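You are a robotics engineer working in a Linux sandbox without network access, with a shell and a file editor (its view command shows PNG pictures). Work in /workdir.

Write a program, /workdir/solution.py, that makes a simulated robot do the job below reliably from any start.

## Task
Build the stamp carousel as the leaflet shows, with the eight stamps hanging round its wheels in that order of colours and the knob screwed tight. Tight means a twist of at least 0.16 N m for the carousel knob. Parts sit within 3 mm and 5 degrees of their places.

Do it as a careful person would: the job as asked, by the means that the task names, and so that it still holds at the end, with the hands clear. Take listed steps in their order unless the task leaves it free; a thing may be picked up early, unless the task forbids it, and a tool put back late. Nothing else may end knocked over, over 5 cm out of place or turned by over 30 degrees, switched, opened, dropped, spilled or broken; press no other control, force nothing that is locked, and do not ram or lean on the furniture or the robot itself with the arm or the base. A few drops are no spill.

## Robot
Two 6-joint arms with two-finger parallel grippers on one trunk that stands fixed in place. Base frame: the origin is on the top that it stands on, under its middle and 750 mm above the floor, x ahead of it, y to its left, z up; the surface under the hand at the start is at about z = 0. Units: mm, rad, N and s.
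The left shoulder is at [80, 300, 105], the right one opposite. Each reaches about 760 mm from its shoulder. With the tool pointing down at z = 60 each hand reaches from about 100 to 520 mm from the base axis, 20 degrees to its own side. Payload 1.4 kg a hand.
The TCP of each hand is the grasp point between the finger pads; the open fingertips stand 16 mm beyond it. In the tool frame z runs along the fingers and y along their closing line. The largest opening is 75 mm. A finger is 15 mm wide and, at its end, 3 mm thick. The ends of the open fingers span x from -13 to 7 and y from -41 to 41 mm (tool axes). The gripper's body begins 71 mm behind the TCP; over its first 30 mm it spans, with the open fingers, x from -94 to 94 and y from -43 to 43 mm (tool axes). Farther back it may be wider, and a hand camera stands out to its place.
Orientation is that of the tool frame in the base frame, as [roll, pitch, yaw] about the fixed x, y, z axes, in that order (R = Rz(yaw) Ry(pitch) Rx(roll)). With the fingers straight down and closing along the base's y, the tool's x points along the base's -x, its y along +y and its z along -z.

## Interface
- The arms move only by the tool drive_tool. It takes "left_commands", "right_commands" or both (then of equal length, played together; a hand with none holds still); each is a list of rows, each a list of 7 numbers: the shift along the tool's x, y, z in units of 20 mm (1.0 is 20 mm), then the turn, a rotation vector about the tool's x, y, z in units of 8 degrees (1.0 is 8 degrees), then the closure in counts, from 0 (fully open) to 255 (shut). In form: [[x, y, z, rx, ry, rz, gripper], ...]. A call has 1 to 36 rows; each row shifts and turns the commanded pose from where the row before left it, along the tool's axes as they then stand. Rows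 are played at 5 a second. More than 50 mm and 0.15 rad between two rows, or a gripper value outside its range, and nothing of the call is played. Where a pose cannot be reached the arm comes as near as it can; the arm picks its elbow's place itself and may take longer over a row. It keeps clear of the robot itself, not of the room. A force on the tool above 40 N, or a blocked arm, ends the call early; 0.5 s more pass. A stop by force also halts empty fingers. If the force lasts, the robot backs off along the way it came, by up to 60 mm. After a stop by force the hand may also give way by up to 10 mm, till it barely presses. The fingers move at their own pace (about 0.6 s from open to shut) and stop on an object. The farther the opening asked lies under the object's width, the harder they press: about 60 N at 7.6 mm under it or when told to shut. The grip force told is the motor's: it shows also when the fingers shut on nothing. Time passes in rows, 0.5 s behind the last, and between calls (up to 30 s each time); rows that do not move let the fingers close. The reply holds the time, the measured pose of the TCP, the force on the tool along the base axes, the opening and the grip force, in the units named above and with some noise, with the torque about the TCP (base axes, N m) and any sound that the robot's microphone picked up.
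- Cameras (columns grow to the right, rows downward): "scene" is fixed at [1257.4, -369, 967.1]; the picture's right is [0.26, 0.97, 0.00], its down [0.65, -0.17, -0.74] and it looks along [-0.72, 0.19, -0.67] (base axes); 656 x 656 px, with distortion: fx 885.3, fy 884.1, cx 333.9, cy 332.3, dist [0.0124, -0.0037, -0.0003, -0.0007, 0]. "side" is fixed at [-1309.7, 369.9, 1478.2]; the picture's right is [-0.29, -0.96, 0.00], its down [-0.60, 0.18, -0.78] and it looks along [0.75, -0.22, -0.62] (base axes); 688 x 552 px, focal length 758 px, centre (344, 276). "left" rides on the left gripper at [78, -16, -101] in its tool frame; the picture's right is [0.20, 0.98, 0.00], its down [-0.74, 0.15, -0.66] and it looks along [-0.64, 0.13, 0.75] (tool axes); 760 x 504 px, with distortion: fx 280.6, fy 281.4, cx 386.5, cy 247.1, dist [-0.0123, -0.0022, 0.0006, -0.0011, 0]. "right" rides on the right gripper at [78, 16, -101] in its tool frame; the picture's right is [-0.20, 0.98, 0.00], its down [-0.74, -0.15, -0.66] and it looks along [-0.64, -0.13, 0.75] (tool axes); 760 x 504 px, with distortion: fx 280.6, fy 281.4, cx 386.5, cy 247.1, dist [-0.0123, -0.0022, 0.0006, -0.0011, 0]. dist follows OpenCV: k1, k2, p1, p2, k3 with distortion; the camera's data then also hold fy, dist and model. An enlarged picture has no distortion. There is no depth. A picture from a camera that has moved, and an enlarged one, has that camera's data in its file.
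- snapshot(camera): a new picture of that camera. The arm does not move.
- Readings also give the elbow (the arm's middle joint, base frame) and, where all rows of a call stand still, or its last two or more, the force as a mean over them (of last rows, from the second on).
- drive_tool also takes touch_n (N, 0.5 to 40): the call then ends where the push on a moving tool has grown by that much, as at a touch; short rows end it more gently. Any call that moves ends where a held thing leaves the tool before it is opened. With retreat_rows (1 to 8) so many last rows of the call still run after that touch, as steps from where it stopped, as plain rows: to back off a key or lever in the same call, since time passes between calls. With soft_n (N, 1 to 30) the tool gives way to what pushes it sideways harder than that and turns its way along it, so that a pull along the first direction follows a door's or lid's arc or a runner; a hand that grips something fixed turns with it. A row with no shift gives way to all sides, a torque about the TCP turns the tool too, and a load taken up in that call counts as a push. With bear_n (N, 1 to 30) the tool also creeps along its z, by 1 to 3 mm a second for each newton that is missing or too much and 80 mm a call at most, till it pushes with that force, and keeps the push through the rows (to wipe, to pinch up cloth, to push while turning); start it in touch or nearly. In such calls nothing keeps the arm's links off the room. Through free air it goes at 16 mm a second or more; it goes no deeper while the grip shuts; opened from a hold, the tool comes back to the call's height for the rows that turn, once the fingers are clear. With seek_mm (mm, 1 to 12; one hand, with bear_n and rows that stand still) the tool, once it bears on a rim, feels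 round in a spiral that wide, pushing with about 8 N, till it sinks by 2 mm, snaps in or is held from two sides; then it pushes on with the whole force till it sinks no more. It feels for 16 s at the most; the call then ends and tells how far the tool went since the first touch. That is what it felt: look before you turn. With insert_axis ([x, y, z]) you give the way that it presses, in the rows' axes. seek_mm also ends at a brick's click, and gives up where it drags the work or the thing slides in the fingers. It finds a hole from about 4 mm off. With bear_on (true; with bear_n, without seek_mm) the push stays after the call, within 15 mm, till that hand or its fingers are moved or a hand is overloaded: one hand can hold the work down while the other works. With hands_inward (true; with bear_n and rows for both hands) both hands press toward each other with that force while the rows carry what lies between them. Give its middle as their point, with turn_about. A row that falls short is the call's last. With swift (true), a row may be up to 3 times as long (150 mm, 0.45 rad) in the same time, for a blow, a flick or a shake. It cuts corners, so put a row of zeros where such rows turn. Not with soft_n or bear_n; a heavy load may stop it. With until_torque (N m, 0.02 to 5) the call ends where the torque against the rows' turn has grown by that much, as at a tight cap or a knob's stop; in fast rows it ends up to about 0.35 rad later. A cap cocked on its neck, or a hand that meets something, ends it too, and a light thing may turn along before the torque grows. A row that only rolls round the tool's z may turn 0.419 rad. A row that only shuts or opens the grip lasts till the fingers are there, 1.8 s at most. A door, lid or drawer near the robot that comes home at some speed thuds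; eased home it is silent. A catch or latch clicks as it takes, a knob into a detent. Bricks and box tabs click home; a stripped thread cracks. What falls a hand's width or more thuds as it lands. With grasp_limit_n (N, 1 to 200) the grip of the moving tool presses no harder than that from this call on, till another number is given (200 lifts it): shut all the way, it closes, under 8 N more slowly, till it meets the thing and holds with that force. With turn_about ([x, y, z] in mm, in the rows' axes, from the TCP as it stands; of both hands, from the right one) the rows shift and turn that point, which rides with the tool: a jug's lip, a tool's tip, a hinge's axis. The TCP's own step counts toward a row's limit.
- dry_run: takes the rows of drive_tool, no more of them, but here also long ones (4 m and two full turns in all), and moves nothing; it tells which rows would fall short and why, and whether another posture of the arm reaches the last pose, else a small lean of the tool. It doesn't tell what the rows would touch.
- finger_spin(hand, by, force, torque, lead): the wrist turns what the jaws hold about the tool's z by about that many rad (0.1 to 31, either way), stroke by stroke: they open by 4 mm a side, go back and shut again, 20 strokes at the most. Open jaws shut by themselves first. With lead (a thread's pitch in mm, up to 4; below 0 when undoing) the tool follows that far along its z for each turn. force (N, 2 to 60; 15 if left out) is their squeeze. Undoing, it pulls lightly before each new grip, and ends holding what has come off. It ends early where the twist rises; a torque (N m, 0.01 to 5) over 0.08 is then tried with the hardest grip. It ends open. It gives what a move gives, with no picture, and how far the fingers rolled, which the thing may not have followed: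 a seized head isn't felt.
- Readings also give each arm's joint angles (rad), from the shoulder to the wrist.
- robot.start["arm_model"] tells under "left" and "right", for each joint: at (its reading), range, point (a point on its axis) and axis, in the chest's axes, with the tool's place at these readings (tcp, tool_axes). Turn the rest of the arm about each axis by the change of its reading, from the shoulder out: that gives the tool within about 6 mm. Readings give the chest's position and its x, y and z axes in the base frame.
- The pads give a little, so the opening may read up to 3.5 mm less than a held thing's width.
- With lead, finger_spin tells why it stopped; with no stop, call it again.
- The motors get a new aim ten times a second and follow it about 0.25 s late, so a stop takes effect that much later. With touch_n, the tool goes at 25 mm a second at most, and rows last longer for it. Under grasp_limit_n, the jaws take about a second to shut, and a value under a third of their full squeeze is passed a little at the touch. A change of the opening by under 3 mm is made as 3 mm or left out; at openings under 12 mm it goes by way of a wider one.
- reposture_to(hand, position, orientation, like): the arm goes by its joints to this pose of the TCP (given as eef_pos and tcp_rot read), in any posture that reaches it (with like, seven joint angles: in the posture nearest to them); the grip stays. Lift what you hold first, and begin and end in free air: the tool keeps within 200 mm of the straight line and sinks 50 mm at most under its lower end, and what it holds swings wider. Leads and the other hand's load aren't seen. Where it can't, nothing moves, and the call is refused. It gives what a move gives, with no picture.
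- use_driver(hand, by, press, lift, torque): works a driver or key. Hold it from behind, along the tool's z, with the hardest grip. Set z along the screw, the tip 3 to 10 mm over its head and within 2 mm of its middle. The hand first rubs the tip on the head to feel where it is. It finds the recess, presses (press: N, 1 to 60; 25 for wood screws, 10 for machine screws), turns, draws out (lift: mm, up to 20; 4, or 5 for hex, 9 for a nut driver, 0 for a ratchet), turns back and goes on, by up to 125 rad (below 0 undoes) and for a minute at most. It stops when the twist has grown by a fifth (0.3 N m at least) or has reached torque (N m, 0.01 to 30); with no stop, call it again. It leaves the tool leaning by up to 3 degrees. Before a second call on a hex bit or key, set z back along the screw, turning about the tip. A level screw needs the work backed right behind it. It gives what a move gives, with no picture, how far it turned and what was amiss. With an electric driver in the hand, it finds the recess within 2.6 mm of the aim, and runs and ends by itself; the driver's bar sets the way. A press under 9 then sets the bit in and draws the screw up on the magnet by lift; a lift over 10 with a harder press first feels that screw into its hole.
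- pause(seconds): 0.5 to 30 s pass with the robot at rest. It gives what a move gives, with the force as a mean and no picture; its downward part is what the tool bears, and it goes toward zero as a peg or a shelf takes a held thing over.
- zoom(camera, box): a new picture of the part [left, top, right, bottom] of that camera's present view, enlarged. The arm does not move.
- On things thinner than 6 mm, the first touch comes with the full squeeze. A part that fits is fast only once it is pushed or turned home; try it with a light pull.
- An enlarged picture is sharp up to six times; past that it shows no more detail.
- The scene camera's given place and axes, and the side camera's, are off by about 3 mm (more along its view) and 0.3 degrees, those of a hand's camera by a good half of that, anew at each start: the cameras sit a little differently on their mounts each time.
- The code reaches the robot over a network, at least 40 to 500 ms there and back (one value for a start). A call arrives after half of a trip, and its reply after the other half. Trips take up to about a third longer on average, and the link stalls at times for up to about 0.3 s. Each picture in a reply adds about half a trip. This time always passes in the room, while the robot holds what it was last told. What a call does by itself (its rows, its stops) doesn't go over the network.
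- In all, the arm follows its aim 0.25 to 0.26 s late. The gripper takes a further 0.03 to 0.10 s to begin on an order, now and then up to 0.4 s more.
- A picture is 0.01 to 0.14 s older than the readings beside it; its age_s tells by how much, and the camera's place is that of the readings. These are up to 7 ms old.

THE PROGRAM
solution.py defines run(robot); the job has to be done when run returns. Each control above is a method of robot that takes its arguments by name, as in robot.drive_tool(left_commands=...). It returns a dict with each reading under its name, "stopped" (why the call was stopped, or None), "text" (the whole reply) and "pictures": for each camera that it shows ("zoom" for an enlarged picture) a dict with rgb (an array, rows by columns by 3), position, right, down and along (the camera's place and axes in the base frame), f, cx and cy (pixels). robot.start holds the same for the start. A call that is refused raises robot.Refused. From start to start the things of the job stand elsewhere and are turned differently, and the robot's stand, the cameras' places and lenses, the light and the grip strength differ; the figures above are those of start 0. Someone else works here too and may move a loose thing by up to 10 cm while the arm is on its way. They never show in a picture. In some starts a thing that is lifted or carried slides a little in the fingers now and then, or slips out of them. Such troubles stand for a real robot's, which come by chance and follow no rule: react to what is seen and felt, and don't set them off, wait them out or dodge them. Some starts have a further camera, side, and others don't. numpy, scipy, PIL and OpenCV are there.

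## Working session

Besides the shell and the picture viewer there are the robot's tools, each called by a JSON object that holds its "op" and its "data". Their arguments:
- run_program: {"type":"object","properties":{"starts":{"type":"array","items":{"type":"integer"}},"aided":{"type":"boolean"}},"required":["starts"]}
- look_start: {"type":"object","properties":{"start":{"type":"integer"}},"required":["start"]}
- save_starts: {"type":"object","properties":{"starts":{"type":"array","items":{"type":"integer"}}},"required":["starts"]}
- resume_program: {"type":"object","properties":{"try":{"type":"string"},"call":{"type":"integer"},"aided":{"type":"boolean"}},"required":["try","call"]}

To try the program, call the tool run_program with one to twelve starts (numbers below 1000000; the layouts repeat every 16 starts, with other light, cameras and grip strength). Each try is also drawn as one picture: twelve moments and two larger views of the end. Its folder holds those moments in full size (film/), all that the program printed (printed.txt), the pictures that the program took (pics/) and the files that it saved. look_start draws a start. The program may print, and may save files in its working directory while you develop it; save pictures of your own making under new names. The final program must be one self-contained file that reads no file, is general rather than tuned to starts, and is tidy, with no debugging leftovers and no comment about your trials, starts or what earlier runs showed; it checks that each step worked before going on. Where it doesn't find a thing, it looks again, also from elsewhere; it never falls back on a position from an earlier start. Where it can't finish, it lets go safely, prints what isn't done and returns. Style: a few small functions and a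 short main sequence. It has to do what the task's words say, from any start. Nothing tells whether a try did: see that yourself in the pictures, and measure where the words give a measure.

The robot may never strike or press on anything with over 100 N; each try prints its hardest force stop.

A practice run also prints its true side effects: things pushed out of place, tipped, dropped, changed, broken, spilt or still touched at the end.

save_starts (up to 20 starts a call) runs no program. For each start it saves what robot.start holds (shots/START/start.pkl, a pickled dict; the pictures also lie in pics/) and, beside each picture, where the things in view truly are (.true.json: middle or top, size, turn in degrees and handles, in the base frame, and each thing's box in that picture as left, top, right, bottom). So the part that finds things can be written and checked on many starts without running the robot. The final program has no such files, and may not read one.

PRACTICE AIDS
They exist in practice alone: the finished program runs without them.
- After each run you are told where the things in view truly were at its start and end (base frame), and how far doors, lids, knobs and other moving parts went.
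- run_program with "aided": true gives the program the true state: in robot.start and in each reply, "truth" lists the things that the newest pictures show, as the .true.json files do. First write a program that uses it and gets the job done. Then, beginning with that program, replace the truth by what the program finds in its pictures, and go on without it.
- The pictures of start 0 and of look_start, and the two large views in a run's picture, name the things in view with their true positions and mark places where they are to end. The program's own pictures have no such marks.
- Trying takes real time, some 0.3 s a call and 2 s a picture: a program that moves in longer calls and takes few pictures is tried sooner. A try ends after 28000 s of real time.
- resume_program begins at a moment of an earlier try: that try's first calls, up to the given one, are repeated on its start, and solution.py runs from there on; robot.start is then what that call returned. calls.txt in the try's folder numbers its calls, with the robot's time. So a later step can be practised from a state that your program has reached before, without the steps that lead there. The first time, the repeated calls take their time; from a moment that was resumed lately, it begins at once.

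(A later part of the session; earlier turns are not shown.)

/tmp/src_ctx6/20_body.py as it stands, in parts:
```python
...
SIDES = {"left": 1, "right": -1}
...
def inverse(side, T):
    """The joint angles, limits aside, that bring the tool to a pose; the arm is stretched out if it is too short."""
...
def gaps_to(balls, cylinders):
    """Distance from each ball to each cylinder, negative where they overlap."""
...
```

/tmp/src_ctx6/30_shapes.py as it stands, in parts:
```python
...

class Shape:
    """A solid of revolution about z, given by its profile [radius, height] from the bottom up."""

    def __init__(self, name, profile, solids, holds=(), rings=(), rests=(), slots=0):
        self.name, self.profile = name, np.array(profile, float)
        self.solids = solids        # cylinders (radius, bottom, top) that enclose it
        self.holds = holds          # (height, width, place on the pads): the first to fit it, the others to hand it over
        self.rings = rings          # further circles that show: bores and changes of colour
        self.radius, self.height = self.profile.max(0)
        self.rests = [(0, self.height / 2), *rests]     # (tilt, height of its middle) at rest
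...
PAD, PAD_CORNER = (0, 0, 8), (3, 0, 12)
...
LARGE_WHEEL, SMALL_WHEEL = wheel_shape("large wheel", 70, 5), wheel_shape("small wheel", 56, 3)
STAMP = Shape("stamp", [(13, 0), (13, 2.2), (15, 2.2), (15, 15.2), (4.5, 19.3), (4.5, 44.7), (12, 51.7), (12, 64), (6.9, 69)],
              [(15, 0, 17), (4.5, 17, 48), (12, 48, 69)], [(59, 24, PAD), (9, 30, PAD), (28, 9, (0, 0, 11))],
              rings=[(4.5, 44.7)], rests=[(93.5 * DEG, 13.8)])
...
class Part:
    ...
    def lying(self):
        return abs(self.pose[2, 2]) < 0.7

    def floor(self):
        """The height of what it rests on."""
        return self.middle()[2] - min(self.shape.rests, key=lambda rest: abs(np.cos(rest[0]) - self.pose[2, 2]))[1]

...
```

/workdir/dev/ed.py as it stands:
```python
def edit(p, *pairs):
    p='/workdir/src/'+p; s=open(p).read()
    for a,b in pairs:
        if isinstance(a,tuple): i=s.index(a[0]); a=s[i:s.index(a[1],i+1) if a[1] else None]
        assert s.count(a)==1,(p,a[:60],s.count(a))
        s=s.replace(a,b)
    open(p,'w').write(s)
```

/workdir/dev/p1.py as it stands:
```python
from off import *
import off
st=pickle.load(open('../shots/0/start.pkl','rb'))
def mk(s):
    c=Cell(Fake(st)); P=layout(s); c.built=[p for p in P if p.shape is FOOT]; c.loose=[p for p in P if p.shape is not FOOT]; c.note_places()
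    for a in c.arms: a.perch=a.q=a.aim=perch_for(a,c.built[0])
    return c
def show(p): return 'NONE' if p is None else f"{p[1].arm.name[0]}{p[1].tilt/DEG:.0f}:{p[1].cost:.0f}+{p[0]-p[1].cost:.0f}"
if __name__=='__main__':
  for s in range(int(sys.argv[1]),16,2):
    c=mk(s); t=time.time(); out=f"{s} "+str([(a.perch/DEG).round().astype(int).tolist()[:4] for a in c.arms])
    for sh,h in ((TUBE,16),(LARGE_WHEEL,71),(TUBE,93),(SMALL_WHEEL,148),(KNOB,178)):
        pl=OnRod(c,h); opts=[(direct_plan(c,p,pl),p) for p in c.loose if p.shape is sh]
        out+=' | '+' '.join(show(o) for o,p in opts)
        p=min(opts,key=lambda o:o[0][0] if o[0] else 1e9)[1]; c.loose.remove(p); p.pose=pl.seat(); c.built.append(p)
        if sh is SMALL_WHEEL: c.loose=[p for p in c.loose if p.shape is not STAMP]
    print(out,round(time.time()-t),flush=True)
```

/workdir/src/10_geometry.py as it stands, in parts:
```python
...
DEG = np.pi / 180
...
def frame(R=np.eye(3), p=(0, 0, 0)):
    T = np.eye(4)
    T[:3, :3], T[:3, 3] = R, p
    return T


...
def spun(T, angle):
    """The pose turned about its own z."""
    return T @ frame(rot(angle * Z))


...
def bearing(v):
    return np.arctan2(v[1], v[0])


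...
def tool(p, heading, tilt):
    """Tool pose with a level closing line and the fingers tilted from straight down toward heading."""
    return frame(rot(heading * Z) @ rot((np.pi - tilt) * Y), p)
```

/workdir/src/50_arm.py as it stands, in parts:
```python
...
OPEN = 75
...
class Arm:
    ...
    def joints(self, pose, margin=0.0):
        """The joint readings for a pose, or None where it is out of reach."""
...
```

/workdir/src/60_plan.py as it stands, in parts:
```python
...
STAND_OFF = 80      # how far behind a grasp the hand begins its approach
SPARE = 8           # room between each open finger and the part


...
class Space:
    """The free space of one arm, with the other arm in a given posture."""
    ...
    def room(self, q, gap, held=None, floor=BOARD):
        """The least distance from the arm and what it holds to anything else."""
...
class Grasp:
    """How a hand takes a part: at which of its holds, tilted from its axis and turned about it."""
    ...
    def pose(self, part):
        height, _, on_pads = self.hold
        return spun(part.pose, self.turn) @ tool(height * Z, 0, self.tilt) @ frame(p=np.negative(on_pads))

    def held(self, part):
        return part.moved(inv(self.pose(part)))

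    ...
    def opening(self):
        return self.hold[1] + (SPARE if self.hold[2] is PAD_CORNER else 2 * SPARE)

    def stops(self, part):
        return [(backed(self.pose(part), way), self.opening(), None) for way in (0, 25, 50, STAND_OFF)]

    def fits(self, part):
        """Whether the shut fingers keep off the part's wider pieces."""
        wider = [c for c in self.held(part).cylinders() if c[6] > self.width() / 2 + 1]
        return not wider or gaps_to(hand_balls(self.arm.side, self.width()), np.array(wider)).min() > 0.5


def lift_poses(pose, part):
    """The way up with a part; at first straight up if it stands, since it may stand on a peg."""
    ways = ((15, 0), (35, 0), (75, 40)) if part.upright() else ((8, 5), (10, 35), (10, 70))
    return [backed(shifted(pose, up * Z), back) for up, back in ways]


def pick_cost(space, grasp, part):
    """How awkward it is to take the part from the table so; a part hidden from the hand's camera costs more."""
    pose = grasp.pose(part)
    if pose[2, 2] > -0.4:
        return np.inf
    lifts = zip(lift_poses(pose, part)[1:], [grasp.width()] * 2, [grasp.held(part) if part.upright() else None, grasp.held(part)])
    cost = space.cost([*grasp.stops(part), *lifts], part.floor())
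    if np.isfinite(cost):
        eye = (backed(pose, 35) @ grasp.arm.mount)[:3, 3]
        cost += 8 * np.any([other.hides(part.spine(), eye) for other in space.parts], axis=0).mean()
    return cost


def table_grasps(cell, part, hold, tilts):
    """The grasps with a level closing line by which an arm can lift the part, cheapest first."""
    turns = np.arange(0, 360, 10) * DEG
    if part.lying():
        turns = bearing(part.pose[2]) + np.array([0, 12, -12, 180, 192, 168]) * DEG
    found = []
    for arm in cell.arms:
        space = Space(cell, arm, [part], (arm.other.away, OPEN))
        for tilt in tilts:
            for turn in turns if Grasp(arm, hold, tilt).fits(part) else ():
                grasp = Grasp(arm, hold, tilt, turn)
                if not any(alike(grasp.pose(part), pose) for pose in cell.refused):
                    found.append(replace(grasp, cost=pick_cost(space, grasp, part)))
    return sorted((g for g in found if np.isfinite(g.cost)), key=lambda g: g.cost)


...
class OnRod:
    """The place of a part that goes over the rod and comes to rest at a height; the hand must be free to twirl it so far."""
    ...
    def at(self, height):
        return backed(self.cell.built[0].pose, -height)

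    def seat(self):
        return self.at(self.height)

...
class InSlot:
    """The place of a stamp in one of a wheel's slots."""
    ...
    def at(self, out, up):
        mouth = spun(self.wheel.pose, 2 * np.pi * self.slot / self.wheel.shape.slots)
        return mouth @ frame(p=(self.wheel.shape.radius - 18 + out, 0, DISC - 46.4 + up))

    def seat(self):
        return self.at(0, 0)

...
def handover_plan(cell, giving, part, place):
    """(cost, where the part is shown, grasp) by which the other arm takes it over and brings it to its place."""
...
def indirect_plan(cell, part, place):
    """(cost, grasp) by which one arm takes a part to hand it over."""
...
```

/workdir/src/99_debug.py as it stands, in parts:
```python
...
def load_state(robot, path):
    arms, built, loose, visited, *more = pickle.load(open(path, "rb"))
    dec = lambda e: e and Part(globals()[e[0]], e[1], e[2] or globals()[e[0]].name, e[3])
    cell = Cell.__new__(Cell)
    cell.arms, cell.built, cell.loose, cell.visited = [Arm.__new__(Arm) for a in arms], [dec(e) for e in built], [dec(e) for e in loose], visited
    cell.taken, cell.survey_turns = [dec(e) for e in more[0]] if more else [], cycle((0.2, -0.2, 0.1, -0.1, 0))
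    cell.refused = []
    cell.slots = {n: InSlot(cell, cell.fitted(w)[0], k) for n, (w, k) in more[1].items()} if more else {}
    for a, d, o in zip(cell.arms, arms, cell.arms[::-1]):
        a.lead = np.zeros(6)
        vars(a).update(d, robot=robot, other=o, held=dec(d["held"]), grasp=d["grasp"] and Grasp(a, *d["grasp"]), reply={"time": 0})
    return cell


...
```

View /workdir/shots/10/pics/000_scene.png

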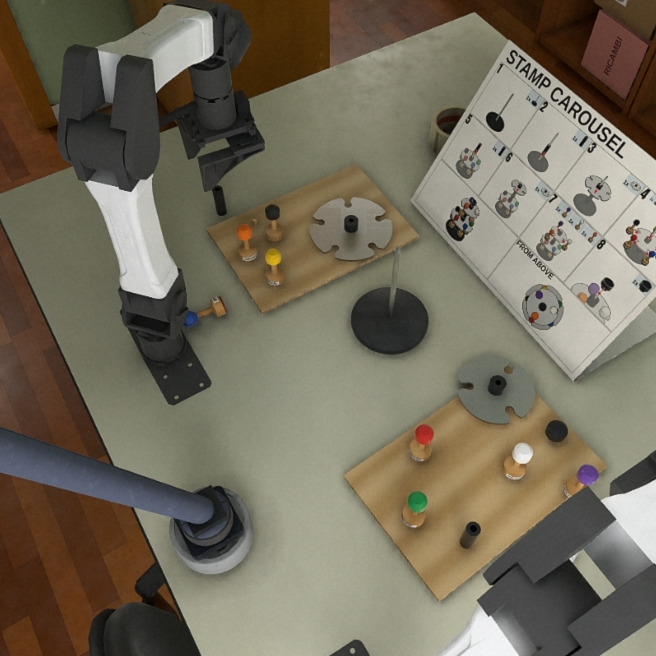

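```bash
cd /workdir/dev; cat > q1.py <<'E'
from p1 import *
c=mk(10)
p=[p for p in c.loose if p.name=='blue'][0]
print(p.at(0),p.at(69),p.floor())
for hold in STAMP.holds:
  for arm in c.arms:
    space=Space(c,arm,[p],(arm.other.away,OPEN))
    for turn in bearing(p.pose[2])+np.array([0,180])*DEG:
      for tilt in np.arange(-180,180,5)*DEG:
        g=Grasp(arm,hold,tilt,turn); pose=g.pose(p)
        if pose[2,2]>-0.4: continue
        qs=[inverse(arm.side,s[0]) for s in g.stops(p)]
        ok=[arm.joints(s[0],0.02) is not None for s in g.stops(p)]
        if not any(ok): continue
        rooms=[]
        for q in qs: rooms.append((round(space.room(q,g.opening(),None,p.floor())),int(space.why)))
        print(hold[0],arm.name,round(turn/DEG),round(tilt/DEG),g.fits(p),pose[:3,2].round(2),pose[:3,0].round(1),(qs[0]/DEG).round(),''.join('+' if o else '-' for o in ok),rooms,round(pick_cost(space,g,p),1))
E
python3 q1.py; grep -n "plan\|stopped\|TROUBLE" ../runs/036_start26/debug.txt | cut -c1-400 | tail
```

```text
[168.89 311.02  16.41] [101.11 322.98  11.59] 0.1999999999999993
59 left -90 -160 False [-0.9   0.16 -0.41] [-0.4  0.1  0.9] [ -2.  41. 129.  76.  -7.   3.] +++- [(-151, 2), (-120, 2), (-90, 2), (-53, 2)] inf
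59 left -90 -155 False [-0.86  0.15 -0.48] [-0.5  0.1  0.9] [ -2.  36. 132.  74.  -7.   4.] +++- [(-127, 2), (-91, 2), (-55, 2), (-26, 3)] inf
59 left -90 -150 False [-0.82  0.14 -0.56] [-0.6  0.1  0.8] [ -2.  30. 134.  72.  -7.   4.] +++- [(-103, 2), (-61, 2), (-19, 2), (-16, 1)] inf
59 left -90 -145 False [-0.77  0.13 -0.63] [-0.6  0.1  0.8] [ -2.  25. 136.  70.  -6.   5.] +++- [(-78, 2), (-31, 2), (-17, 1), (-12, 1)] inf
59 left -90 -140 False [-0.71  0.12 -0.69] [-0.7  0.1  0.7] [ -2.  19. 138.  69.  -6.   6.] +++- [(-52, 2), (-14, 1), (-17, 1), (-13, 1)] inf
59 left -90 -135 False [-0.65  0.11 -0.75] [-0.7  0.1  0.7] [ -1.  13. 140.  68.  -6.   7.] ++++ [(-26, 2), (-10, 1), (-22, 1), (-16, 1)] inf
59 left -90 -130 False [-0.58  0.1  -0.81] [-0.8  0.1  0.6] [ -1.   7. 142.  67.  -5.   7.] ++++ [(-14, 1), (-9, 1), (-16, 1), (-14, 1)] inf
59 left -90 -125 False [-0.51  0.09 -0.86] [-0.8  0.1  0.5] [ -0.   1. 144.  66.  -5.   8.] ++++ [(-11, 1), (-4, 1), (-7, 1), (-1, 1)] inf
59 left -90 -120 False [-0.43  0.08 -0.9 ] [-0.9  0.2  0.4] [  0.  -5. 146.  65.  -5.   9.] ++++ [(-4, 1), (4, 1), (5, 1), (12, 1)] inf
59 left -90 -115 True [-0.35  0.06 -0.93] [-0.9  0.2  0.4] [  1. -12. 148.  65.  -4.  10.] ++++ [(-7, 1), (3, 1), (4, 1), (15, 1)] inf
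59 left -90 -110 True [-0.27  0.05 -0.96] [-0.9  0.2  0.3] [  2. -19. 150.  64.  -3.  12.] ++++ [(-10, 1), (-1, 1), (0, 1), (9, 1)] inf
59 left -90 -105 True [-0.19  0.03 -0.98] [-1.   0.2  0.2] [  4. -25. 151.  65.  -3.  13.] ++++ [(-15, 1), (-4, 1), (-3, 1), (2, 1)] inf
59 left -90 -100 True [-0.1   0.02 -0.99] [-1.   0.2  0.1] [  5. -32. 153.  65.  -2.  15.] ++++ [(-20, 1), (-7, 1), (-7, 1), (-4, 1)] inf
59 left -90 -95 True [-0.02  0.   -1.  ] [-1.   0.2  0. ] [  8. -40. 154.  66.  -0.  18.] ++++ [(-27, 1), (-11, 1), (-11, 1), (-10, 1)] inf
59 left -90 -90 True [ 0.07 -0.01 -1.  ] [-1.   0.2 -0.1] [ 11. -47. 156.  67.   1.  21.] ++++ [(-22, 1), (-20, 1), (-20, 1), (-20, 1)] inf
59 left -90 -85 True [ 0.15 -0.03 -0.99] [-1.   0.2 -0.2] [ 15. -54. 157.  69.   4.  25.] +++- [(-26, 1), (-30, 1), (-29, 1), (-28, 1)] inf
59 left 90 70 True [ 0.4  -0.07 -0.91] [ 0.9 -0.2  0.4] [145. -36. 162.  76.  10. -23.] +--- [(-54, 1), (-48, 1), (-51, 1), (-48, 1)] inf
59 left 90 75 True [ 0.32 -0.06 -0.95] [ 0.9 -0.2  0.3] [140. -44. 162.  79.   9. -28.] ++-- [(-56, 1), (-51, 1), (-53, 1), (-47, 1)] inf
9 left -90 -160 True [-0.9   0.16 -0.41] [-0.4  0.1  0.9] [ -4.  45. 116.  84.  -6.   3.] +--- [(-140, 2), (-110, 2), (-79, 2), (-47, 3)] inf
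9 left -90 -155 True [-0.86  0.15 -0.48] [-0.5  0.1  0.9] [ -4.  41. 118.  82.  -5.   3.] +--- [(-117, 2), (-81, 2), (-44, 2), (-23, 3)] inf
9 left -90 -150 True [-0.82  0.14 -0.56] [-0.6  0.1  0.8] [ -4.  36. 120.  79.  -5.   4.] ++-- [(-93, 2), (-51, 2), (-16, 3), (-13, 1)] inf
9 left -90 -145 True [-0.77  0.13 -0.63] [-0.6  0.1  0.8] [ -3.  31. 123.  77.  -5.   4.] ++-- [(-68, 2), (-23, 1), (-13, 1), (-13, 1)] inf
9 left -90 -140 True [-0.71  0.12 -0.69] [-0.7  0.1  0.7] [ -3.  26. 125.  75.  -5.   5.] +++- [(-42, 2), (-18, 1), (-11, 1), (-12, 1)] inf
9 left -90 -135 True [-0.65  0.11 -0.75] [-0.7  0.1  0.7] [ -3.  21. 127.  72.  -5.   5.] +++- [(-18, 1), (-20, 1), (-13, 1), (-6, 1)] inf
9 left -90 -130 True [-0.58  0.1  -0.81] [-0.8  0.1  0.6] [ -3.  16. 130.  70.  -4.   6.] +++- [(-17, 1), (-12, 1), (-12, 1), (0, 1)] inf
9 left -90 -125 True [-0.51  0.09 -0.86] [-0.8  0.1  0.5] [ -2.  10. 132.  68.  -4.   7.] ++++ [(-17, 1), (-13, 1), (-10, 1), (10, 1)] inf
9 left -90 -120 True [-0.43  0.08 -0.9 ] [-0.9  0.2  0.4] [ -2.   5. 135.  66.  -3.   7.] ++++ [(-19, 1), (-10, 1), (-5, 1), (19, 1)] inf
9 left -90 -115 True [-0.35  0.06 -0.93] [-0.9  0.2  0.4] [ -2.  -1. 137.  64.  -3.   8.] ++++ [(-22, 1), (-12, 1), (0, 1), (27, 1)] inf
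9 left -90 -110 True [-0.27  0.05 -0.96] [-0.9  0.2  0.3] [ -1.  -7. 140.  62.  -2.   9.] ++++ [(-15, 1), (-13, 1), (8, 1), (35, 1)] inf
9 left -90 -105 True [-0.19  0.03 -0.98] [-1.   0.2  0.2] [ -0. -12. 142.  61.  -2.  10.] ++++ [(-12, 1), (-7, 1), (17, 1), (44, 1)] inf
9 left -90 -100 True [-0.1   0.02 -0.99] [-1.   0.2  0.1] [  1. -19. 145.  59.  -1.  11.] ++++ [(-17, 1), (1, 1), (26, 1), (45, 1)] inf
9 left -90 -95 True [-0.02  0.   -1.  ] [-1.   0.2  0. ] [  2. -25. 147.  58.  -0.  12.] ++++ [(-24, 1), (1, 1), (26, 1), (39, 1)] inf
9 left -90 -90 True [ 0.07 -0.01 -1.  ] [-1.   0.2 -0.1] [  3. -31. 150.  58.   1.  13.] ++++ [(-31, 1), (-6, 1), (18, 1), (29, 1)] inf
9 left -90 -85 True [ 0.15 -0.03 -0.99] [-1.   0.2 -0.2] [  5. -38. 152.  57.   2.  15.] ++++ [(-40, 1), (-15, 1), (9, 1), (18, 1)] inf
9 left -90 -80 True [ 0.24 -0.04 -0.97] [-1.   0.2 -0.2] [  7. -45. 154.  57.   4.  17.] ++++ [(-49, 1), (-25, 1), (-1, 1), (7, 1)] inf
9 left -90 -75 True [ 0.32 -0.06 -0.95] [-0.9  0.2 -0.3] [ 10. -52. 156.  58.   6.  19.] ++++ [(-45, 1), (-36, 1), (-12, 1), (-3, 1)] inf
9 left -90 -70 True [ 0.4  -0.07 -0.91] [-0.9  0.2 -0.4] [ 14. -59. 158.  59.  10.  22.] ++-- [(-42, 1), (-29, 1), (-19, 1), (-13, 1)] inf
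9 left -90 -65 True [ 0.48 -0.08 -0.87] [-0.9  0.2 -0.5] [ 21. -66. 160.  61.  14.  27.] +--- [(-41, 1), (-32, 1), (-22, 1), (-23, 1)] inf
9 left 90 45 True [ 0.74 -0.13 -0.66] [ 0.6 -0.1  0.8] [145.  -4. 169.  62.  19. -17.] +--- [(-57, 2), (-48, 1), (-56, 1), (-53, 1)] inf
9 left 90 50 True [ 0.68 -0.12 -0.72] [ 0.7 -0.1  0.7] [142. -16. 169.  67.  19. -21.] +--- [(-50, 1), (-54, 1), (-52, 1), (-51, 1)] inf
9 left 90 55 True [ 0.62 -0.11 -0.78] [ 0.8 -0.1  0.6] [138. -27. 169.  73.  20. -26.] ++-- [(-52, 1), (-51, 1), (-52, 1), (-49, 1)] inf
9 left 90 60 True [ 0.55 -0.1  -0.83] [ 0.8 -0.1  0.6] [132. -38. 168.  78.  20. -33.] -+-- [(-54, 1), (-55, 1), (-52, 1), (-49, 1)] inf
28 left -90 -160 False [-0.9   0.16 -0.41] [-0.4  0.1  0.9] [ -3.  44. 121.  82.  -6.   3.] +--- [(-140, 2), (-110, 2), (-79, 2), (-47, 3)] inf
28 left -90 -155 False [-0.86  0.15 -0.48] [-0.5  0.1  0.9] [ -3.  39. 123.  79.  -6.   3.] ++-- [(-116, 2), (-80, 2), (-44, 2), (-23, 3)] inf
28 left -90 -150 False [-0.82  0.14 -0.56] [-0.6  0.1  0.8] [ -3.  34. 125.  77.  -6.   4.] ++-- [(-92, 2), (-50, 2), (-22, 1), (-15, 1)] inf
28 left -90 -145 False [-0.77  0.13 -0.63] [-0.6  0.1  0.8] [ -3.  29. 127.  75.  -5.   4.] +++- [(-66, 2), (-19, 2), (-15, 1), (-17, 1)] inf
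28 left -90 -140 False [-0.71  0.12 -0.69] [-0.7  0.1  0.7] [ -3.  23. 129.  73.  -5.   5.] +++- [(-40, 2), (-19, 1), (-16, 1), (-13, 1)] inf
28 left -90 -135 False [-0.65  0.11 -0.75] [-0.7  0.1  0.7] [ -3.  18. 132.  71.  -5.   6.] +++- [(-18, 1), (-19, 1), (-12, 1), (-9, 1)] inf
28 left -90 -130 False [-0.58  0.1  -0.81] [-0.8  0.1  0.6] [ -2.  12. 134.  69.  -5.   6.] +++- [(-15, 1), (-21, 1), (-19, 1), (1, 1)] inf
28 left -90 -125 False [-0.51  0.09 -0.86] [-0.8  0.1  0.5] [ -2.   7. 136.  68.  -4.   7.] ++++ [(-12, 1), (-19, 1), (-16, 1), (7, 1)] inf
28 left -90 -120 False [-0.43  0.08 -0.9 ] [-0.9  0.2  0.4] [ -1.   1. 139.  66.  -4.   8.] ++++ [(-17, 1), (-16, 1), (-11, 1), (16, 1)] inf
28 left -90 -115 False [-0.35  0.06 -0.93] [-0.9  0.2  0.4] [ -1.  -5. 141.  65.  -3.   9.] ++++ [(-12, 1), (-11, 1), (0, 1), (28, 1)] inf
28 left -90 -110 False [-0.27  0.05 -0.96] [-0.9  0.2  0.3] [  0. -11. 143.  64.  -3.  10.] ++++ [(-7, 1), (-6, 1), (9, 1), (38, 1)] inf
28 left -90 -105 False [-0.19  0.03 -0.98] [-1.   0.2  0.2] [  1. -17. 145.  63.  -2.  11.] ++++ [(-10, 1), (1, 1), (19, 1), (35, 1)] inf
28 left -90 -100 False [-0.1   0.02 -0.99] [-1.   0.2  0.1] [  2. -24. 148.  62.  -1.  12.] ++++ [(-15, 1), (10, 1), (25, 1), (28, 1)] inf
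28 left -90 -95 False [-0.02  0.   -1.  ] [-1.   0.2  0. ] [  3. -30. 150.  62.  -0.  13.] ++++ [(-22, 1), (3, 1), (21, 1), (21, 1)] inf
28 left -90 -90 False [ 0.07 -0.01 -1.  ] [-1.   0.2 -0.1] [  5. -37. 152.  62.   1.  15.] ++++ [(-30, 1), (-5, 1), (10, 1), (10, 1)] inf
28 left -90 -85 False [ 0.15 -0.03 -0.99] [-1.   0.2 -0.2] [  8. -44. 154.  62.   3.  18.] ++++ [(-38, 1), (-14, 1), (-1, 1), (-1, 1)] inf
28 left -90 -80 False [ 0.24 -0.04 -0.97] [-1.   0.2 -0.2] [ 11. -51. 155.  63.   5.  21.] ++++ [(-34, 1), (-23, 1), (-10, 1), (-10, 1)] inf
28 left -90 -75 False [ 0.32 -0.06 -0.95] [-0.9  0.2 -0.3] [ 16. -58. 157.  64.   8.  25.] ++-- [(-35, 1), (-19, 1), (-18, 1), (-17, 1)] inf
28 left 90 55 False [ 0.62 -0.11 -0.78] [ 0.8 -0.1  0.6] [146. -19. 166.  70.  15. -19.] +--- [(-44, 1), (-56, 1), (-54, 1), (-47, 1)] inf
28 left 90 60 False [ 0.55 -0.1  -0.83] [ 0.8 -0.1  0.6] [143. -29. 165.  75.  15. -23.] +--- [(-46, 1), (-58, 1), (-55, 1), (-46, 1)] inf
28 left 90 65 False [ 0.48 -0.08 -0.87] [ 0.9 -0.2  0.5] [138. -39. 165.  79.  15. -29.] -+-- [(-48, 1), (-56, 1), (-52, 1), (-44, 1)] inf
247:stopped left [ 0.51  0.35  2.83 -3.28  0.18  0.45] ['time: 593.1', "left hand out of reach, approached as far as the arm can: row 1 (row 1: the arm would meet the robot's body; short by 9.0 mm and 0.017 rad)", "left joints allow a turn about the tool's z of: [1.92, -2.269]"]
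248:stopped left [ 0.51  0.33  2.82 -3.26  0.18  0.45] ['time: 594.2', "left hand out of reach, approached as far as the arm can: row 1 (row 1: the arm would meet the robot's body; short by 9.0 mm and 0.017 rad)", "left joints allow a turn about the tool's z of: [1.92, -2.269]"]
249:stopped left [ 0.51  0.36  2.8  -3.26  0.18  0.45] ['time: 595.3', "left hand out of reach, approached as far as the arm can: row 1 (row 1: the arm would meet the robot's body; short by 9.0 mm and 0.017 rad)", "left joints allow a turn about the tool's z of: [1.92, -2.269]"]
252:stopped left [ 0.36  0.01  2.98 -3.37  0.21  0.44] ['time: 597.2', "left hand out of reach, approached as far as the arm can: row 1 (row 1: the arm would meet the robot's body; short by 8.0 mm and 0.017 rad)", "left joints allow a turn about the tool's z of: [1.92, -2.269]"]
253:stopped left [ 0.41  0.09  2.89 -3.37  0.2   0.48] ['time: 598.2', "left hand out of reach, approached as far as the arm can: row 1 (row 1: the arm would meet the robot's body; short by 8.0 mm and 0.017 rad)", "left joints allow a turn about the tool's z of: [1.92, -2.269]"]
254:stopped left [ 0.41  0.09  2.9  -3.37  0.2   0.48] ['time: 599.4', "left hand out of reach, approached as far as the arm can: row 1 (row 1: the arm would meet the robot's body; short by 9.0 mm and 0.017 rad)", "left joints allow a turn about the tool's z of: [1.92, -2.269]"]
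255:stopped left [ 0.4   0.1   2.86 -3.34  0.2   0.48] ['time: 600.5', "left hand out of reach, approached as far as the arm can: row 1 (row 1: the arm would meet the robot's body; short by 8.0 mm and 0.017 rad)", "left joints allow a turn about the tool's z of: [1.92, -2.269]"]
256:stopped left [ 0.4   0.1   2.87 -3.35  0.2   0.48] ['time: 601.5', "left hand out of reach, approached as far as the arm can: row 1 (row 1: the arm would meet the robot's body; short by 8.0 mm and 0.017 rad)", "left joints allow a turn about the tool's z of: [1.92, -2.269]"]
257:stopped left [ 0.4   0.1   2.87 -3.35  0.2   0.48] ['time: 602.6', "left hand out of reach, approached as far as the arm can: row 1 (row 1: the arm would meet the robot's body; short by 8.0 mm and 0.017 rad)", "left joints allow a turn about the tool's z of: [1.92, -2.269]"]
260:TROUBLE the fingers did not shut on the part 391
```

```bash
cd /workdir/dev; cat > q2.py <<'E'
from p1 import *
c=mk(10)
p=[p for p in c.loose if p.name=='blue'][0]
res=[]
for hold in STAMP.holds:
  for arm in c.arms:
    space=Space(c,arm,[p],(arm.other.away,OPEN))
    for turn in np.arange(0,360,6)*DEG:
      for tilt in np.arange(-180,180,5)*DEG:
        g=Grasp(arm,hold,tilt,turn); pose=g.pose(p)
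        if pose[2,2]>-0.4 or abs(pose[2,1])>.75 or not g.fits(p): continue
        qs=[arm.joints(s[0],0.02) for s in g.stops(p)]
        if any(q is None for q in qs): continue
        rooms=[]
        for q in qs: rooms.append((round(space.room(q,g.opening(),None,p.floor())),int(space.why)))
        r2=min(space.room(q,g.opening(),None,-50) for q in qs)
        res.append((r2,hold[0],arm.name,round(np.arcsin(pose[2,1])/DEG),round(tilt/DEG),pose[:3,2].round(2),pose[:3,0].round(1),(qs[0]/DEG).round(),rooms))
for name in SIDES:
  for r in sorted([r for r in res if r[2]==name],key=lambda r:-r[0])[:14]: print(round(r[0]),*r[1:])
E
python3 q2.py
```

```text
6 9 left 48 -95 [ 0.09  0.74 -0.67] [-1.   0.1 -0. ] [-43.   3. 144.  66. -37. -48.] [(-23, 2), (24, 1), (38, 1), (39, 1)]
5 9 left 42 -100 [-0.01  0.67 -0.74] [-1.   0.1  0.1] [-36.   0. 143.  65. -32. -40.] [(-19, 2), (22, 1), (38, 1), (45, 1)]
3 59 left 42 -115 [-0.26  0.66 -0.7 ] [-1.  -0.1  0.3] [-33.   5. 147.  68. -25. -43.] [(-26, 2), (5, 1), (6, 1), (15, 1)]
2 59 left 42 -110 [-0.18  0.67 -0.72] [-1.  -0.1  0.2] [-37.   1. 148.  68. -26. -44.] [(-25, 2), (2, 1), (2, 1), (8, 1)]
1 9 left 42 -105 [-0.09  0.67 -0.73] [-1.  -0.   0.1] [-33.   4. 141.  66. -31. -39.] [(-20, 2), (18, 1), (41, 1), (52, 1)]
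-1 9 left 48 -90 [ 0.18  0.72 -0.67] [-1.   0.2 -0.1] [-47.  -0. 147.  65. -38. -50.] [(-24, 2), (18, 1), (33, 1), (33, 1)]
-1 59 left 36 -115 [-0.27  0.59 -0.76] [-1.  -0.1  0.3] [-29.   0. 148.  67. -23. -36.] [(-22, 2), (6, 1), (8, 1), (15, 1)]
-2 59 left -24 -110 [-0.34 -0.33 -0.88] [-0.9  0.3  0.2] [ 23.  -6. 145.  67.  10.  41.] [(-12, 2), (1, 1), (6, 1), (13, 1)]
-2 9 left 42 -95 [ 0.08  0.66 -0.74] [-1.   0.1 -0. ] [-40.  -4. 146.  64. -34. -41.] [(-19, 2), (15, 1), (31, 1), (39, 1)]
-2 9 left -30 -95 [-0.11 -0.49 -0.87] [-1.   0.2  0. ] [ 28.  -5. 141.  65.  22.  45.] [(-8, 2), (-2, 1), (3, 1), (22, 1)]
-4 59 left -24 -105 [-0.26 -0.35 -0.9 ] [-0.9  0.3  0.2] [ 27. -10. 147.  67.  11.  43.] [(-11, 2), (-2, 1), (3, 1), (14, 1)]
-4 9 left 36 -100 [-0.02  0.59 -0.81] [-1.   0.1  0.1] [-33.  -5. 144.  63. -29. -33.] [(-15, 2), (11, 1), (26, 1), (45, 1)]
-4 9 left 36 -105 [-0.1   0.59 -0.8 ] [-1.   0.   0.1] [-30.  -0. 142.  64. -28. -32.] [(-16, 2), (12, 1), (35, 1), (52, 1)]
-4 59 left 36 -110 [-0.19  0.59 -0.78] [-1.  -0.   0.2] [-33.  -5. 149.  67. -24. -37.] [(-22, 2), (4, 1), (4, 1), (8, 1)]
2 9 right -48 130 [-0.5   0.67 -0.56] [ 0.9  0.3 -0.4] [  73.   49.   76.   14.  -42. -100.] [(-26, 2), (15, 2), (30, 3), (39, 1)]
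1 9 right -42 130 [-0.5   0.61 -0.61] [ 0.9  0.3 -0.4] [  73.   52.   66.   26.  -41. -100.] [(-23, 2), (19, 1), (36, 3), (42, 1)]
1 9 right -30 130 [-0.52  0.48 -0.71] [ 0.8  0.2 -0.5] [  74.   66.   34.   56.  -39. -100.] [(-13, 2), (15, 1), (31, 1), (44, 1)]
0 9 right -36 130 [-0.51  0.55 -0.66] [ 0.9  0.2 -0.5] [  73.   57.   54.   39.  -40. -100.] [(-18, 2), (16, 1), (33, 1), (47, 1)]
0 9 right 48 -105 [-0.09  0.74 -0.66] [-1.  -0.   0.1] [ 72.  50.  76.   8. -18.  81.] [(-24, 2), (18, 1), (37, 1), (52, 1)]
0 9 right -36 135 [-0.58  0.52 -0.62] [ 0.8  0.3 -0.5] [  72.   61.   48.   44.  -46. -103.] [(-18, 2), (15, 3), (31, 3), (41, 1)]
-1 9 right 48 -110 [-0.17  0.74 -0.65] [-1.  -0.1  0.2] [ 70.  53.  72.  11. -24.  80.] [(-25, 2), (15, 1), (37, 1), (59, 1)]
-3 9 right -42 135 [-0.58  0.58 -0.57] [ 0.8  0.3 -0.5] [  72.   55.   61.   30.  -47. -103.] [(-23, 2), (11, 3), (26, 3), (43, 3)]
-5 9 right -48 125 [-0.42  0.69 -0.59] [ 0.9  0.3 -0.3] [ 74.  47.  79.  10. -36. -98.] [(-26, 2), (13, 1), (32, 1), (44, 1)]
-5 59 right 48 -115 [-0.26  0.73 -0.63] [-1.  -0.1  0.2] [ 75.  54.  72.   9. -26.  83.] [(-29, 2), (3, 1), (5, 1), (15, 1)]
-6 9 right 42 -110 [-0.18  0.67 -0.72] [-1.  -0.1  0.2] [ 71.  56.  63.  23. -23.  80.] [(-21, 2), (9, 1), (32, 1), (58, 1)]
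-6 9 right -48 135 [-0.57  0.63 -0.52] [ 0.8  0.4 -0.4] [  71.   52.   71.   18.  -48. -103.] [(-27, 2), (7, 3), (20, 3), (36, 3)]
-7 9 right -30 125 [-0.44  0.49 -0.75] [ 0.9  0.1 -0.4] [ 75.  62.  40.  51. -34. -97.] [(-13, 2), (5, 1), (20, 1), (46, 1)]
-7 9 right -42 125 [-0.43  0.63 -0.65] [ 0.9  0.2 -0.4] [ 75.  50.  70.  23. -35. -98.] [(-23, 2), (9, 1), (26, 1), (46, 1)]
```

```bash
cd /workdir; cp -r src /tmp/src_ctx8; grep -n "hold\b\|holds\|hold\[\|PAD" src/*.py | cut -c1-190; cat dev/ed.py; cat build.py; cat dev/r_knob.py
```

```text
src/30_shapes.py:6:    def __init__(self, name, profile, solids, holds=(), rings=(), rests=(), slots=0):
src/30_shapes.py:9:        self.holds = holds          # (height, width, place on the pads): the first to fit it, the others to hand it over
src/30_shapes.py:75:                 [(17, 24, PAD)], rings=[(12, DISC), (4.3, 22)], slots=slots)
src/30_shapes.py:78:PAD, PAD_CORNER = (0, 0, 8), (3, 0, 12)
src/30_shapes.py:83:TUBE = Shape("tube", [(9, 0), (9, 55)], [(9, 0, 55)], [(45, 18, PAD), (10, 18, (0, 0, 11))],
src/30_shapes.py:87:              [(15, 0, 17), (4.5, 17, 48), (12, 48, 69)], [(59, 24, PAD), (9, 30, PAD), (28, 9, (0, 0, 11))],
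src/30_shapes.py:90:             [(16, 28, PAD), (2.5, 15.6, PAD_CORNER)], rests=[(180 * DEG, 12), (90 * DEG, 14)])
src/50_arm.py:113:        """The way from where the hand, or what it holds, is to where it should be."""
src/50_arm.py:164:        """A view enlarged to hold the points; the other arm is masked as far as that depth behind their middle."""
src/60_plan.py:44:        """The least distance from the arm and what it holds to anything else."""
src/60_plan.py:108:    """How a hand takes a part: at which of its holds, tilted from its axis and turned about it."""
src/60_plan.py:110:    hold: tuple
src/60_plan.py:116:        height, _, on_pads = self.hold
src/60_plan.py:123:        return self.hold[1]
src/60_plan.py:126:        return self.hold[1] + (SPARE if self.hold[2] is PAD_CORNER else 2 * SPARE)
src/60_plan.py:156:def table_grasps(cell, part, hold, tilts):
src/60_plan.py:165:            for turn in turns if Grasp(arm, hold, tilt).fits(part) else ():
src/60_plan.py:166:                grasp = Grasp(arm, hold, tilt, turn)
src/60_plan.py:234:    for grasp in table_grasps(cell, part, part.shape.holds[0], place.tilts):
src/60_plan.py:241:    """Poses of the part in which the giving arm can hold it out, with their costs."""
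src/60_plan.py:257:    grasps = [Grasp(taker, part.shape.holds[0], tilt) for tilt in place.tilts]
src/60_plan.py:262:            taking = Grasp(taker, part.shape.holds[0], tilt, turn)
src/60_plan.py:269:    grasps = [grasp for hold in part.shape.holds[1:] for grasp in table_grasps(cell, part, hold, np.arange(-180, 180, 5) * DEG)]
src/60_plan.py:272:        if tried.setdefault((giving.arm.name, giving.hold, giving.tilt > 0), giving) is giving:
src/80_act.py:30:    arm.held, arm.grasp = held.moved(frame(p=-held.at(grasp.hold[0])[1] * Y)), grasp
src/80_act.py:177:    """Picks up the handiest of the loose parts that have a place under their name; returns the arm that holds it."""
src/80_act.py:185:        debug("plan", part.name, plan[0], grasp.arm.name, grasp.hold, grasp.tilt / DEG)  # DEBUG
src/85_knob.py:42:        grasps = [Grasp(arm, KNOB.holds[0], tilt, facing - turn) for turn in np.arange(-90, 91, 10) * DEG]
src/90_main.py:24:    if arm.grasp.hold != arm.held.shape.holds[0]:
src/99_debug.py:59:             "grasp": a.grasp and (a.grasp.hold, a.grasp.tilt, a.grasp.turn)} for a in cell.arms]
def edit(p, *pairs):
    p='/workdir/src/'+p; s=open(p).read()
    for a,b in pairs:
        if isinstance(a,tuple): i=s.index(a[0]); a=s[i:s.index(a[1],i+1) if a[1] else None]
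        assert s.count(a)==1,(p,a[:60],s.count(a))
        s=s.replace(a,b)
    open(p,'w').write(s)
import glob,sys,re
final='final' in sys.argv
main=[a for a in sys.argv[1:] if a.endswith('.py')]
parts=[open(f).read().rstrip('\n') for f in sorted(glob.glob('/workdir/src/*.py')) if not(final and 'debug' in f)]
parts+=[open(f).read() for f in main]
s='\n\n\n'.join(parts)+'\n'
if final: s=''.join(l for l in s.splitlines(True) if '# DEBUG' not in l)
open('/workdir/solution.py','w').write(s)
print(len(s.splitlines()),'lines')
def run(robot):
    robot = Counted(robot, 720)
    cell = load_state(robot, "/workdir/runs/021_start4/state_knob.pkl")
    cell.slots = {n: InSlot(cell, cell.built[2], 0) for n in COLOURS}
    persist(cell)
    for arm in cell.arms: misplaced(cell, arm, cell.built[1:])
    save_state(cell, "end")
```

```bash
cd /workdir/dev; cat > e1.py <<'E'
from ed import edit
edit('30_shapes.py',
('''class Shape:
''','''@dataclass(frozen=True)
class Hold:
    """Where the fingers can take a part."""
    height: float
    width: float
    on_pads: tuple = (0, 0, 8)      # where the part's axis then lies in the tool frame
    spare: float = 16               # how much wider the fingers open for it
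    by_rim: bool = False            # they close along the axis instead of across it


class Shape:
'''),
("# (height, width, place on the pads): the first to fit it, the others to hand it over","# the first is for fitting it, the others for handing it over"),
("[(17, 24, PAD)]","[Hold(17, 24)]"),
("PAD, PAD_CORNER = (0, 0, 8), (3, 0, 12)\n",""),
("[(45, 18, PAD), (10, 18, (0, 0, 11))]","[Hold(45, 18), Hold(10, 18, (0, 0, 11))]"),
(" [(59, 24, PAD), (9, 30, PAD), (28, 9, (0, 0, 11))],","\n              [Hold(59, 24), Hold(9, 30), Hold(28, 9, (0, 0, 11)), Hold(9, 18, (-3, 0, 23), by_rim=True)],"),
("[(16, 28, PAD), (2.5, 15.6, PAD_CORNER)]","[Hold(16, 28), Hold(2.5, 15.6, (3, 0, 12), spare=8)]"))
edit('60_plan.py',
("SPARE = 8           # room between each open finger and the part\n",""),
("    hold: tuple\n","    hold: Hold\n"),
(("        height, _, on_pads = self.hold","    def held("),'''        at_axis = spun(part.pose, self.turn) @ tool(self.hold.height * Z, 0, self.tilt)
        return spun(at_axis, self.hold.by_rim * np.pi / 2) @ frame(p=np.negative(self.hold.on_pads))

'''),
("return self.hold[1]\n","return self.hold.width\n"),
("return self.hold[1] + (SPARE if self.hold[2] is PAD_CORNER else 2 * SPARE)","return self.hold.width + self.hold.spare"),
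("return not wider or gaps_to(","return self.hold.by_rim or not wider or gaps_to("),
('''axis=0).mean()
    return cost
''','''axis=0).mean()
    return cost + 40 * grasp.hold.by_rim
'''),
("a part hidden from the hand's camera costs more","a hidden part or a hold by the rim costs more"),
('''    if part.lying():
        turns =''','''    if hold.by_rim:
        tilts = (-np.pi / 2, np.pi / 2)
    elif part.lying():
        turns ='''))
edit('80_act.py',("grasp.hold[0]","grasp.hold.height"))
edit('80_act.py',("grasp.arm.name, grasp.hold, grasp.tilt","grasp.arm.name, (grasp.hold.height, grasp.hold.width), grasp.tilt"))
edit('99_debug.py',("(a.grasp.hold, a.grasp.tilt","(vars(a.grasp.hold), a.grasp.tilt"),('Grasp(a, *d["grasp"])','Grasp(a, Hold(**d["grasp"][0]) if type(d["grasp"][0]) is dict else Hold(*d["grasp"][0]), *d["grasp"][1:])'))
E
python3 e1.py; sed -i 's/hold\[0\])/hold.height)/' p2.py; sed -i "s/hold\[0\]/hold.height/" p2.py; grep -n "hold" p2.py
cat > q3.py <<'E'
from p1 import *
c=mk(10)
p=[p for p in c.loose if p.name=='blue'][0]
for g in table_grasps(c,p,STAMP.holds[3],()):
    pose=g.pose(p); sp=Space(c,g.arm,[p],(g.arm.other.away,OPEN)); pick_cost(sp,g,p)
    print(g.arm.name,round(g.cost,1),round(g.tilt/DEG),pose[:3,2].round(2),pose[:3,0].round(1),(g.arm.joints(pose)/DEG).round(),np.round(sp.least,2))
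w=[p for p in c.loose if p.shape is LARGE_WHEEL][0]; c.loose.remove(w); w.pose=OnRod(c,73).seat(); c.built.append(w)
for k in range(2):
    t=time.time(); pl=indirect_plan(c,p,InSlot(c,w,k)); print(show(pl),time.time()-t)
    g=pl[1]; cost,shown,tk=handover_plan(c,g,p,InSlot(c,w,k)); print(shown.at(0),shown.pose[:3,2],g.pose(shown)[:3,2],tk.pose(shown)[:3,2],tk.tilt/DEG)
E
python3 q3.py
```

```text
9:            else: out+=f" {plan[2].name[:3]}{'' if plan[1].hold==plan[2].shape.holds[0] else '*%d'%plan[1].hold.height}:"+show(plan)
left 64.4 90 [-0.03 -0.5  -0.86] [-0.2 -0.8  0.5] [ 52.  -3. 141.  67.  17. -23.] [8.93 0.03]
l90:64+25 3.4558963775634766
[280. -50. 170.] [ 0.15 -0.21  0.97] [ 0.55 -0.79 -0.26] [ 0.53  0.58 -0.62] 50.0
l90:64+25 3.3313212394714355
[280. -50. 170.] [ 0.15 -0.21  0.97] [ 0.55 -0.79 -0.26] [ 0.53  0.58 -0.62] 50.0
```

```bash
cd /workdir/dev; cat > q4.py <<'E'
from p1 import *
c=mk(10)
p=[p for p in c.loose if p.name=='blue'][0]
hold=STAMP.holds[3]
for arm in c.arms:
    space=Space(c,arm,[p],(arm.other.away,OPEN))
    for tilt in (-np.pi/2,np.pi/2):
      for turn in np.arange(0,360,10)*DEG:
        g=Grasp(arm,hold,tilt,turn); pose=g.pose(p)
        if pose[2,2]>-0.4: continue
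        stops=[s[0] for s in g.stops(p)]+list(lift_poses(pose,p)[1:])
        qs=[inverse(arm.side,s) for s in stops]
        ok=[arm.joints(s,0.02) is not None for s in stops]
        if not any(ok): continue
        rooms=[(round(space.room(q,g.opening(),None,p.floor())),int(space.why)) for q in qs]
        print(arm.name,round(tilt/DEG),pose[:3,2].round(2),pose[:3,0].round(1),(qs[0]/DEG).round(),(qs[3]/DEG).round(),''.join('+' if o else '-' for o in ok),*rooms[:4],round(pick_cost(space,g,p),1))
E
python3 q4.py
```

```text
left -90 [ 0.18  0.85 -0.5 ] [0.  0.5 0.9] [-69.  25. 143.  67. -28.  13.] [-78.  26. 126.  86. -21.   8.] ++++++ (-88, 2) (-50, 2) (-21, 3) (-7, 3) inf
left -90 [ 0.18  0.75 -0.64] [0.1 0.6 0.8] [-68.  11. 147.  66. -27.  20.] [-77.  12. 130.  85. -20.  12.] ++++++ (-33, 2) (6, 3) (21, 1) (27, 1) inf
left -90 [ 0.16  0.62 -0.76] [0.1 0.8 0.6] [-64.  -3. 150.  66. -25.  27.] [-74.  -2. 132.  85. -19.  18.] ++++++ (3, 1) (8, 1) (15, 1) (22, 1) inf
left -90 [ 0.15  0.48 -0.86] [0.1 0.9 0.5] [-59. -17. 152.  67. -22.  35.] [-70. -15. 134.  86. -18.  25.] ++++++ (0, 1) (2, 1) (5, 1) (13, 1) inf
left -90 [ 0.12  0.33 -0.94] [0.1 0.9 0.3] [-51. -30. 153.  68. -18.  47.] [-62. -29. 135.  87. -15.  36.] +++-+- (-4, 1) (-4, 1) (-2, 1) (4, 1) inf
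left -90 [ 0.1   0.16 -0.98] [0.2 1.  0.2] [-37. -41. 153.  69. -11.  62.] [-46. -40. 135.  88. -10.  53.] +++-+- (-5, 1) (-7, 1) (-4, 1) (4, 1) inf
left -90 [ 0.07 -0.01 -1.  ] [0.2 1.  0. ] [-18. -47. 152.  71.  -1.  82.] [-18. -46. 134.  88.  -1.  82.] +++-+- (-5, 1) (-7, 1) (-4, 1) (7, 1) inf
left -90 [ 0.04 -0.18 -0.98] [ 0.2  1.  -0.2] [  5. -45. 151.  73.  11. 105.] [ 15. -42. 132.  91.  11. 115.] +++-+- (-6, 1) (-5, 1) (-3, 1) (10, 1) inf
left 90 [ 0.15  0.48 -0.86] [-0.1 -0.9 -0.5] [ -29.  -41.  152.   76.  -29. -112.] [ -51.  -33.  134.   97.  -25. -136.] +----- (-6, 1) (-7, 1) (-4, 1) (6, 1) inf
left 90 [ 0.12  0.33 -0.94] [-0.1 -0.9 -0.3] [ -8. -48. 152.  71. -20. -87.] [ -27.  -43.  134.   92.  -20. -108.] +++-+- (-5, 1) (-7, 1) (-4, 1) (5, 1) inf
left 90 [ 0.1   0.16 -0.98] [-0.2 -1.  -0.2] [ 14. -46. 151.  67.  -7. -66.] [  7. -46. 133.  86.  -8. -73.] ++++++ (-3, 1) (-6, 1) (-3, 1) (6, 1) inf
left 90 [ 0.07 -0.01 -1.  ] [-0.2 -1.  -0. ] [ 30. -39. 150.  66.   3. -50.] [ 32. -39. 132.  84.   3. -48.] ++++++ (3, 1) (2, 1) (4, 1) (11, 1) inf
left 90 [ 0.04 -0.18 -0.98] [-0.2 -1.   0.2] [ 41. -28. 148.  65.   9. -38.] [ 46. -28. 130.  84.   9. -33.] ++++++ (13, 1) (14, 1) (16, 1) (22, 1) inf
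left 90 [ 0.01 -0.35 -0.94] [-0.2 -0.9  0.3] [ 47. -15. 145.  66.  14. -30.] [ 54. -15. 127.  85.  12. -24.] ++++++ (21, 1) (26, 1) (31, 1) (35, 1) inf
left 90 [-0.03 -0.5  -0.86] [-0.2 -0.8  0.5] [ 52.  -3. 141.  67.  17. -23.] [ 58.  -2. 123.  86.  14. -18.] ++++++ (11, 0) (10, 0) (9, 0) (9, 0) 64.4
left 90 [-0.06 -0.64 -0.76] [-0.2 -0.7  0.6] [ 54.   9. 138.  69.  19. -18.] [ 60.  10. 119.  88.  15. -13.] +++-+- (6, 0) (5, 0) (4, 0) (4, 0) inf
left 90 [-0.09 -0.76 -0.64] [-0.2 -0.6  0.8] [ 56.  21. 133.  72.  21. -13.] [ 62.  23. 115.  90.  16.  -9.] +++-+- (-33, 2) (3, 0) (2, 0) (2, 0) inf
left 90 [-0.12 -0.86 -0.5 ] [-0.1 -0.5  0.9] [ 57.  32. 129.  76.  22.  -9.] [ 62.  35. 110.  93.  17.  -6.] +++-+- (-88, 2) (-50, 2) (-22, 3) (-7, 3) inf
right 90 [ 0.18  0.85 -0.5 ] [-0.  -0.5 -0.9] [ 82.  41.  92. -13.   4.  -2.] [ 83.  23. 110. -13.   4.  -2.] ++++++ (-30, 3) (-17, 3) (-5, 3) (10, 3) inf
right 90 [ 0.18  0.75 -0.64] [-0.1 -0.6 -0.8] [82. 45. 77.  9.  4. -2.] [83. 28. 93. 10.  5. -1.] ++++++ (-7, 1) (-4, 1) (1, 1) (16, 1) inf
right 90 [ 0.16  0.62 -0.76] [-0.1 -0.8 -0.6] [82. 53. 55. 32.  4. -1.] [83. 37. 69. 34.  5. -0.] ++++++ (-6, 1) (-4, 1) (-2, 1) (9, 1) inf
```

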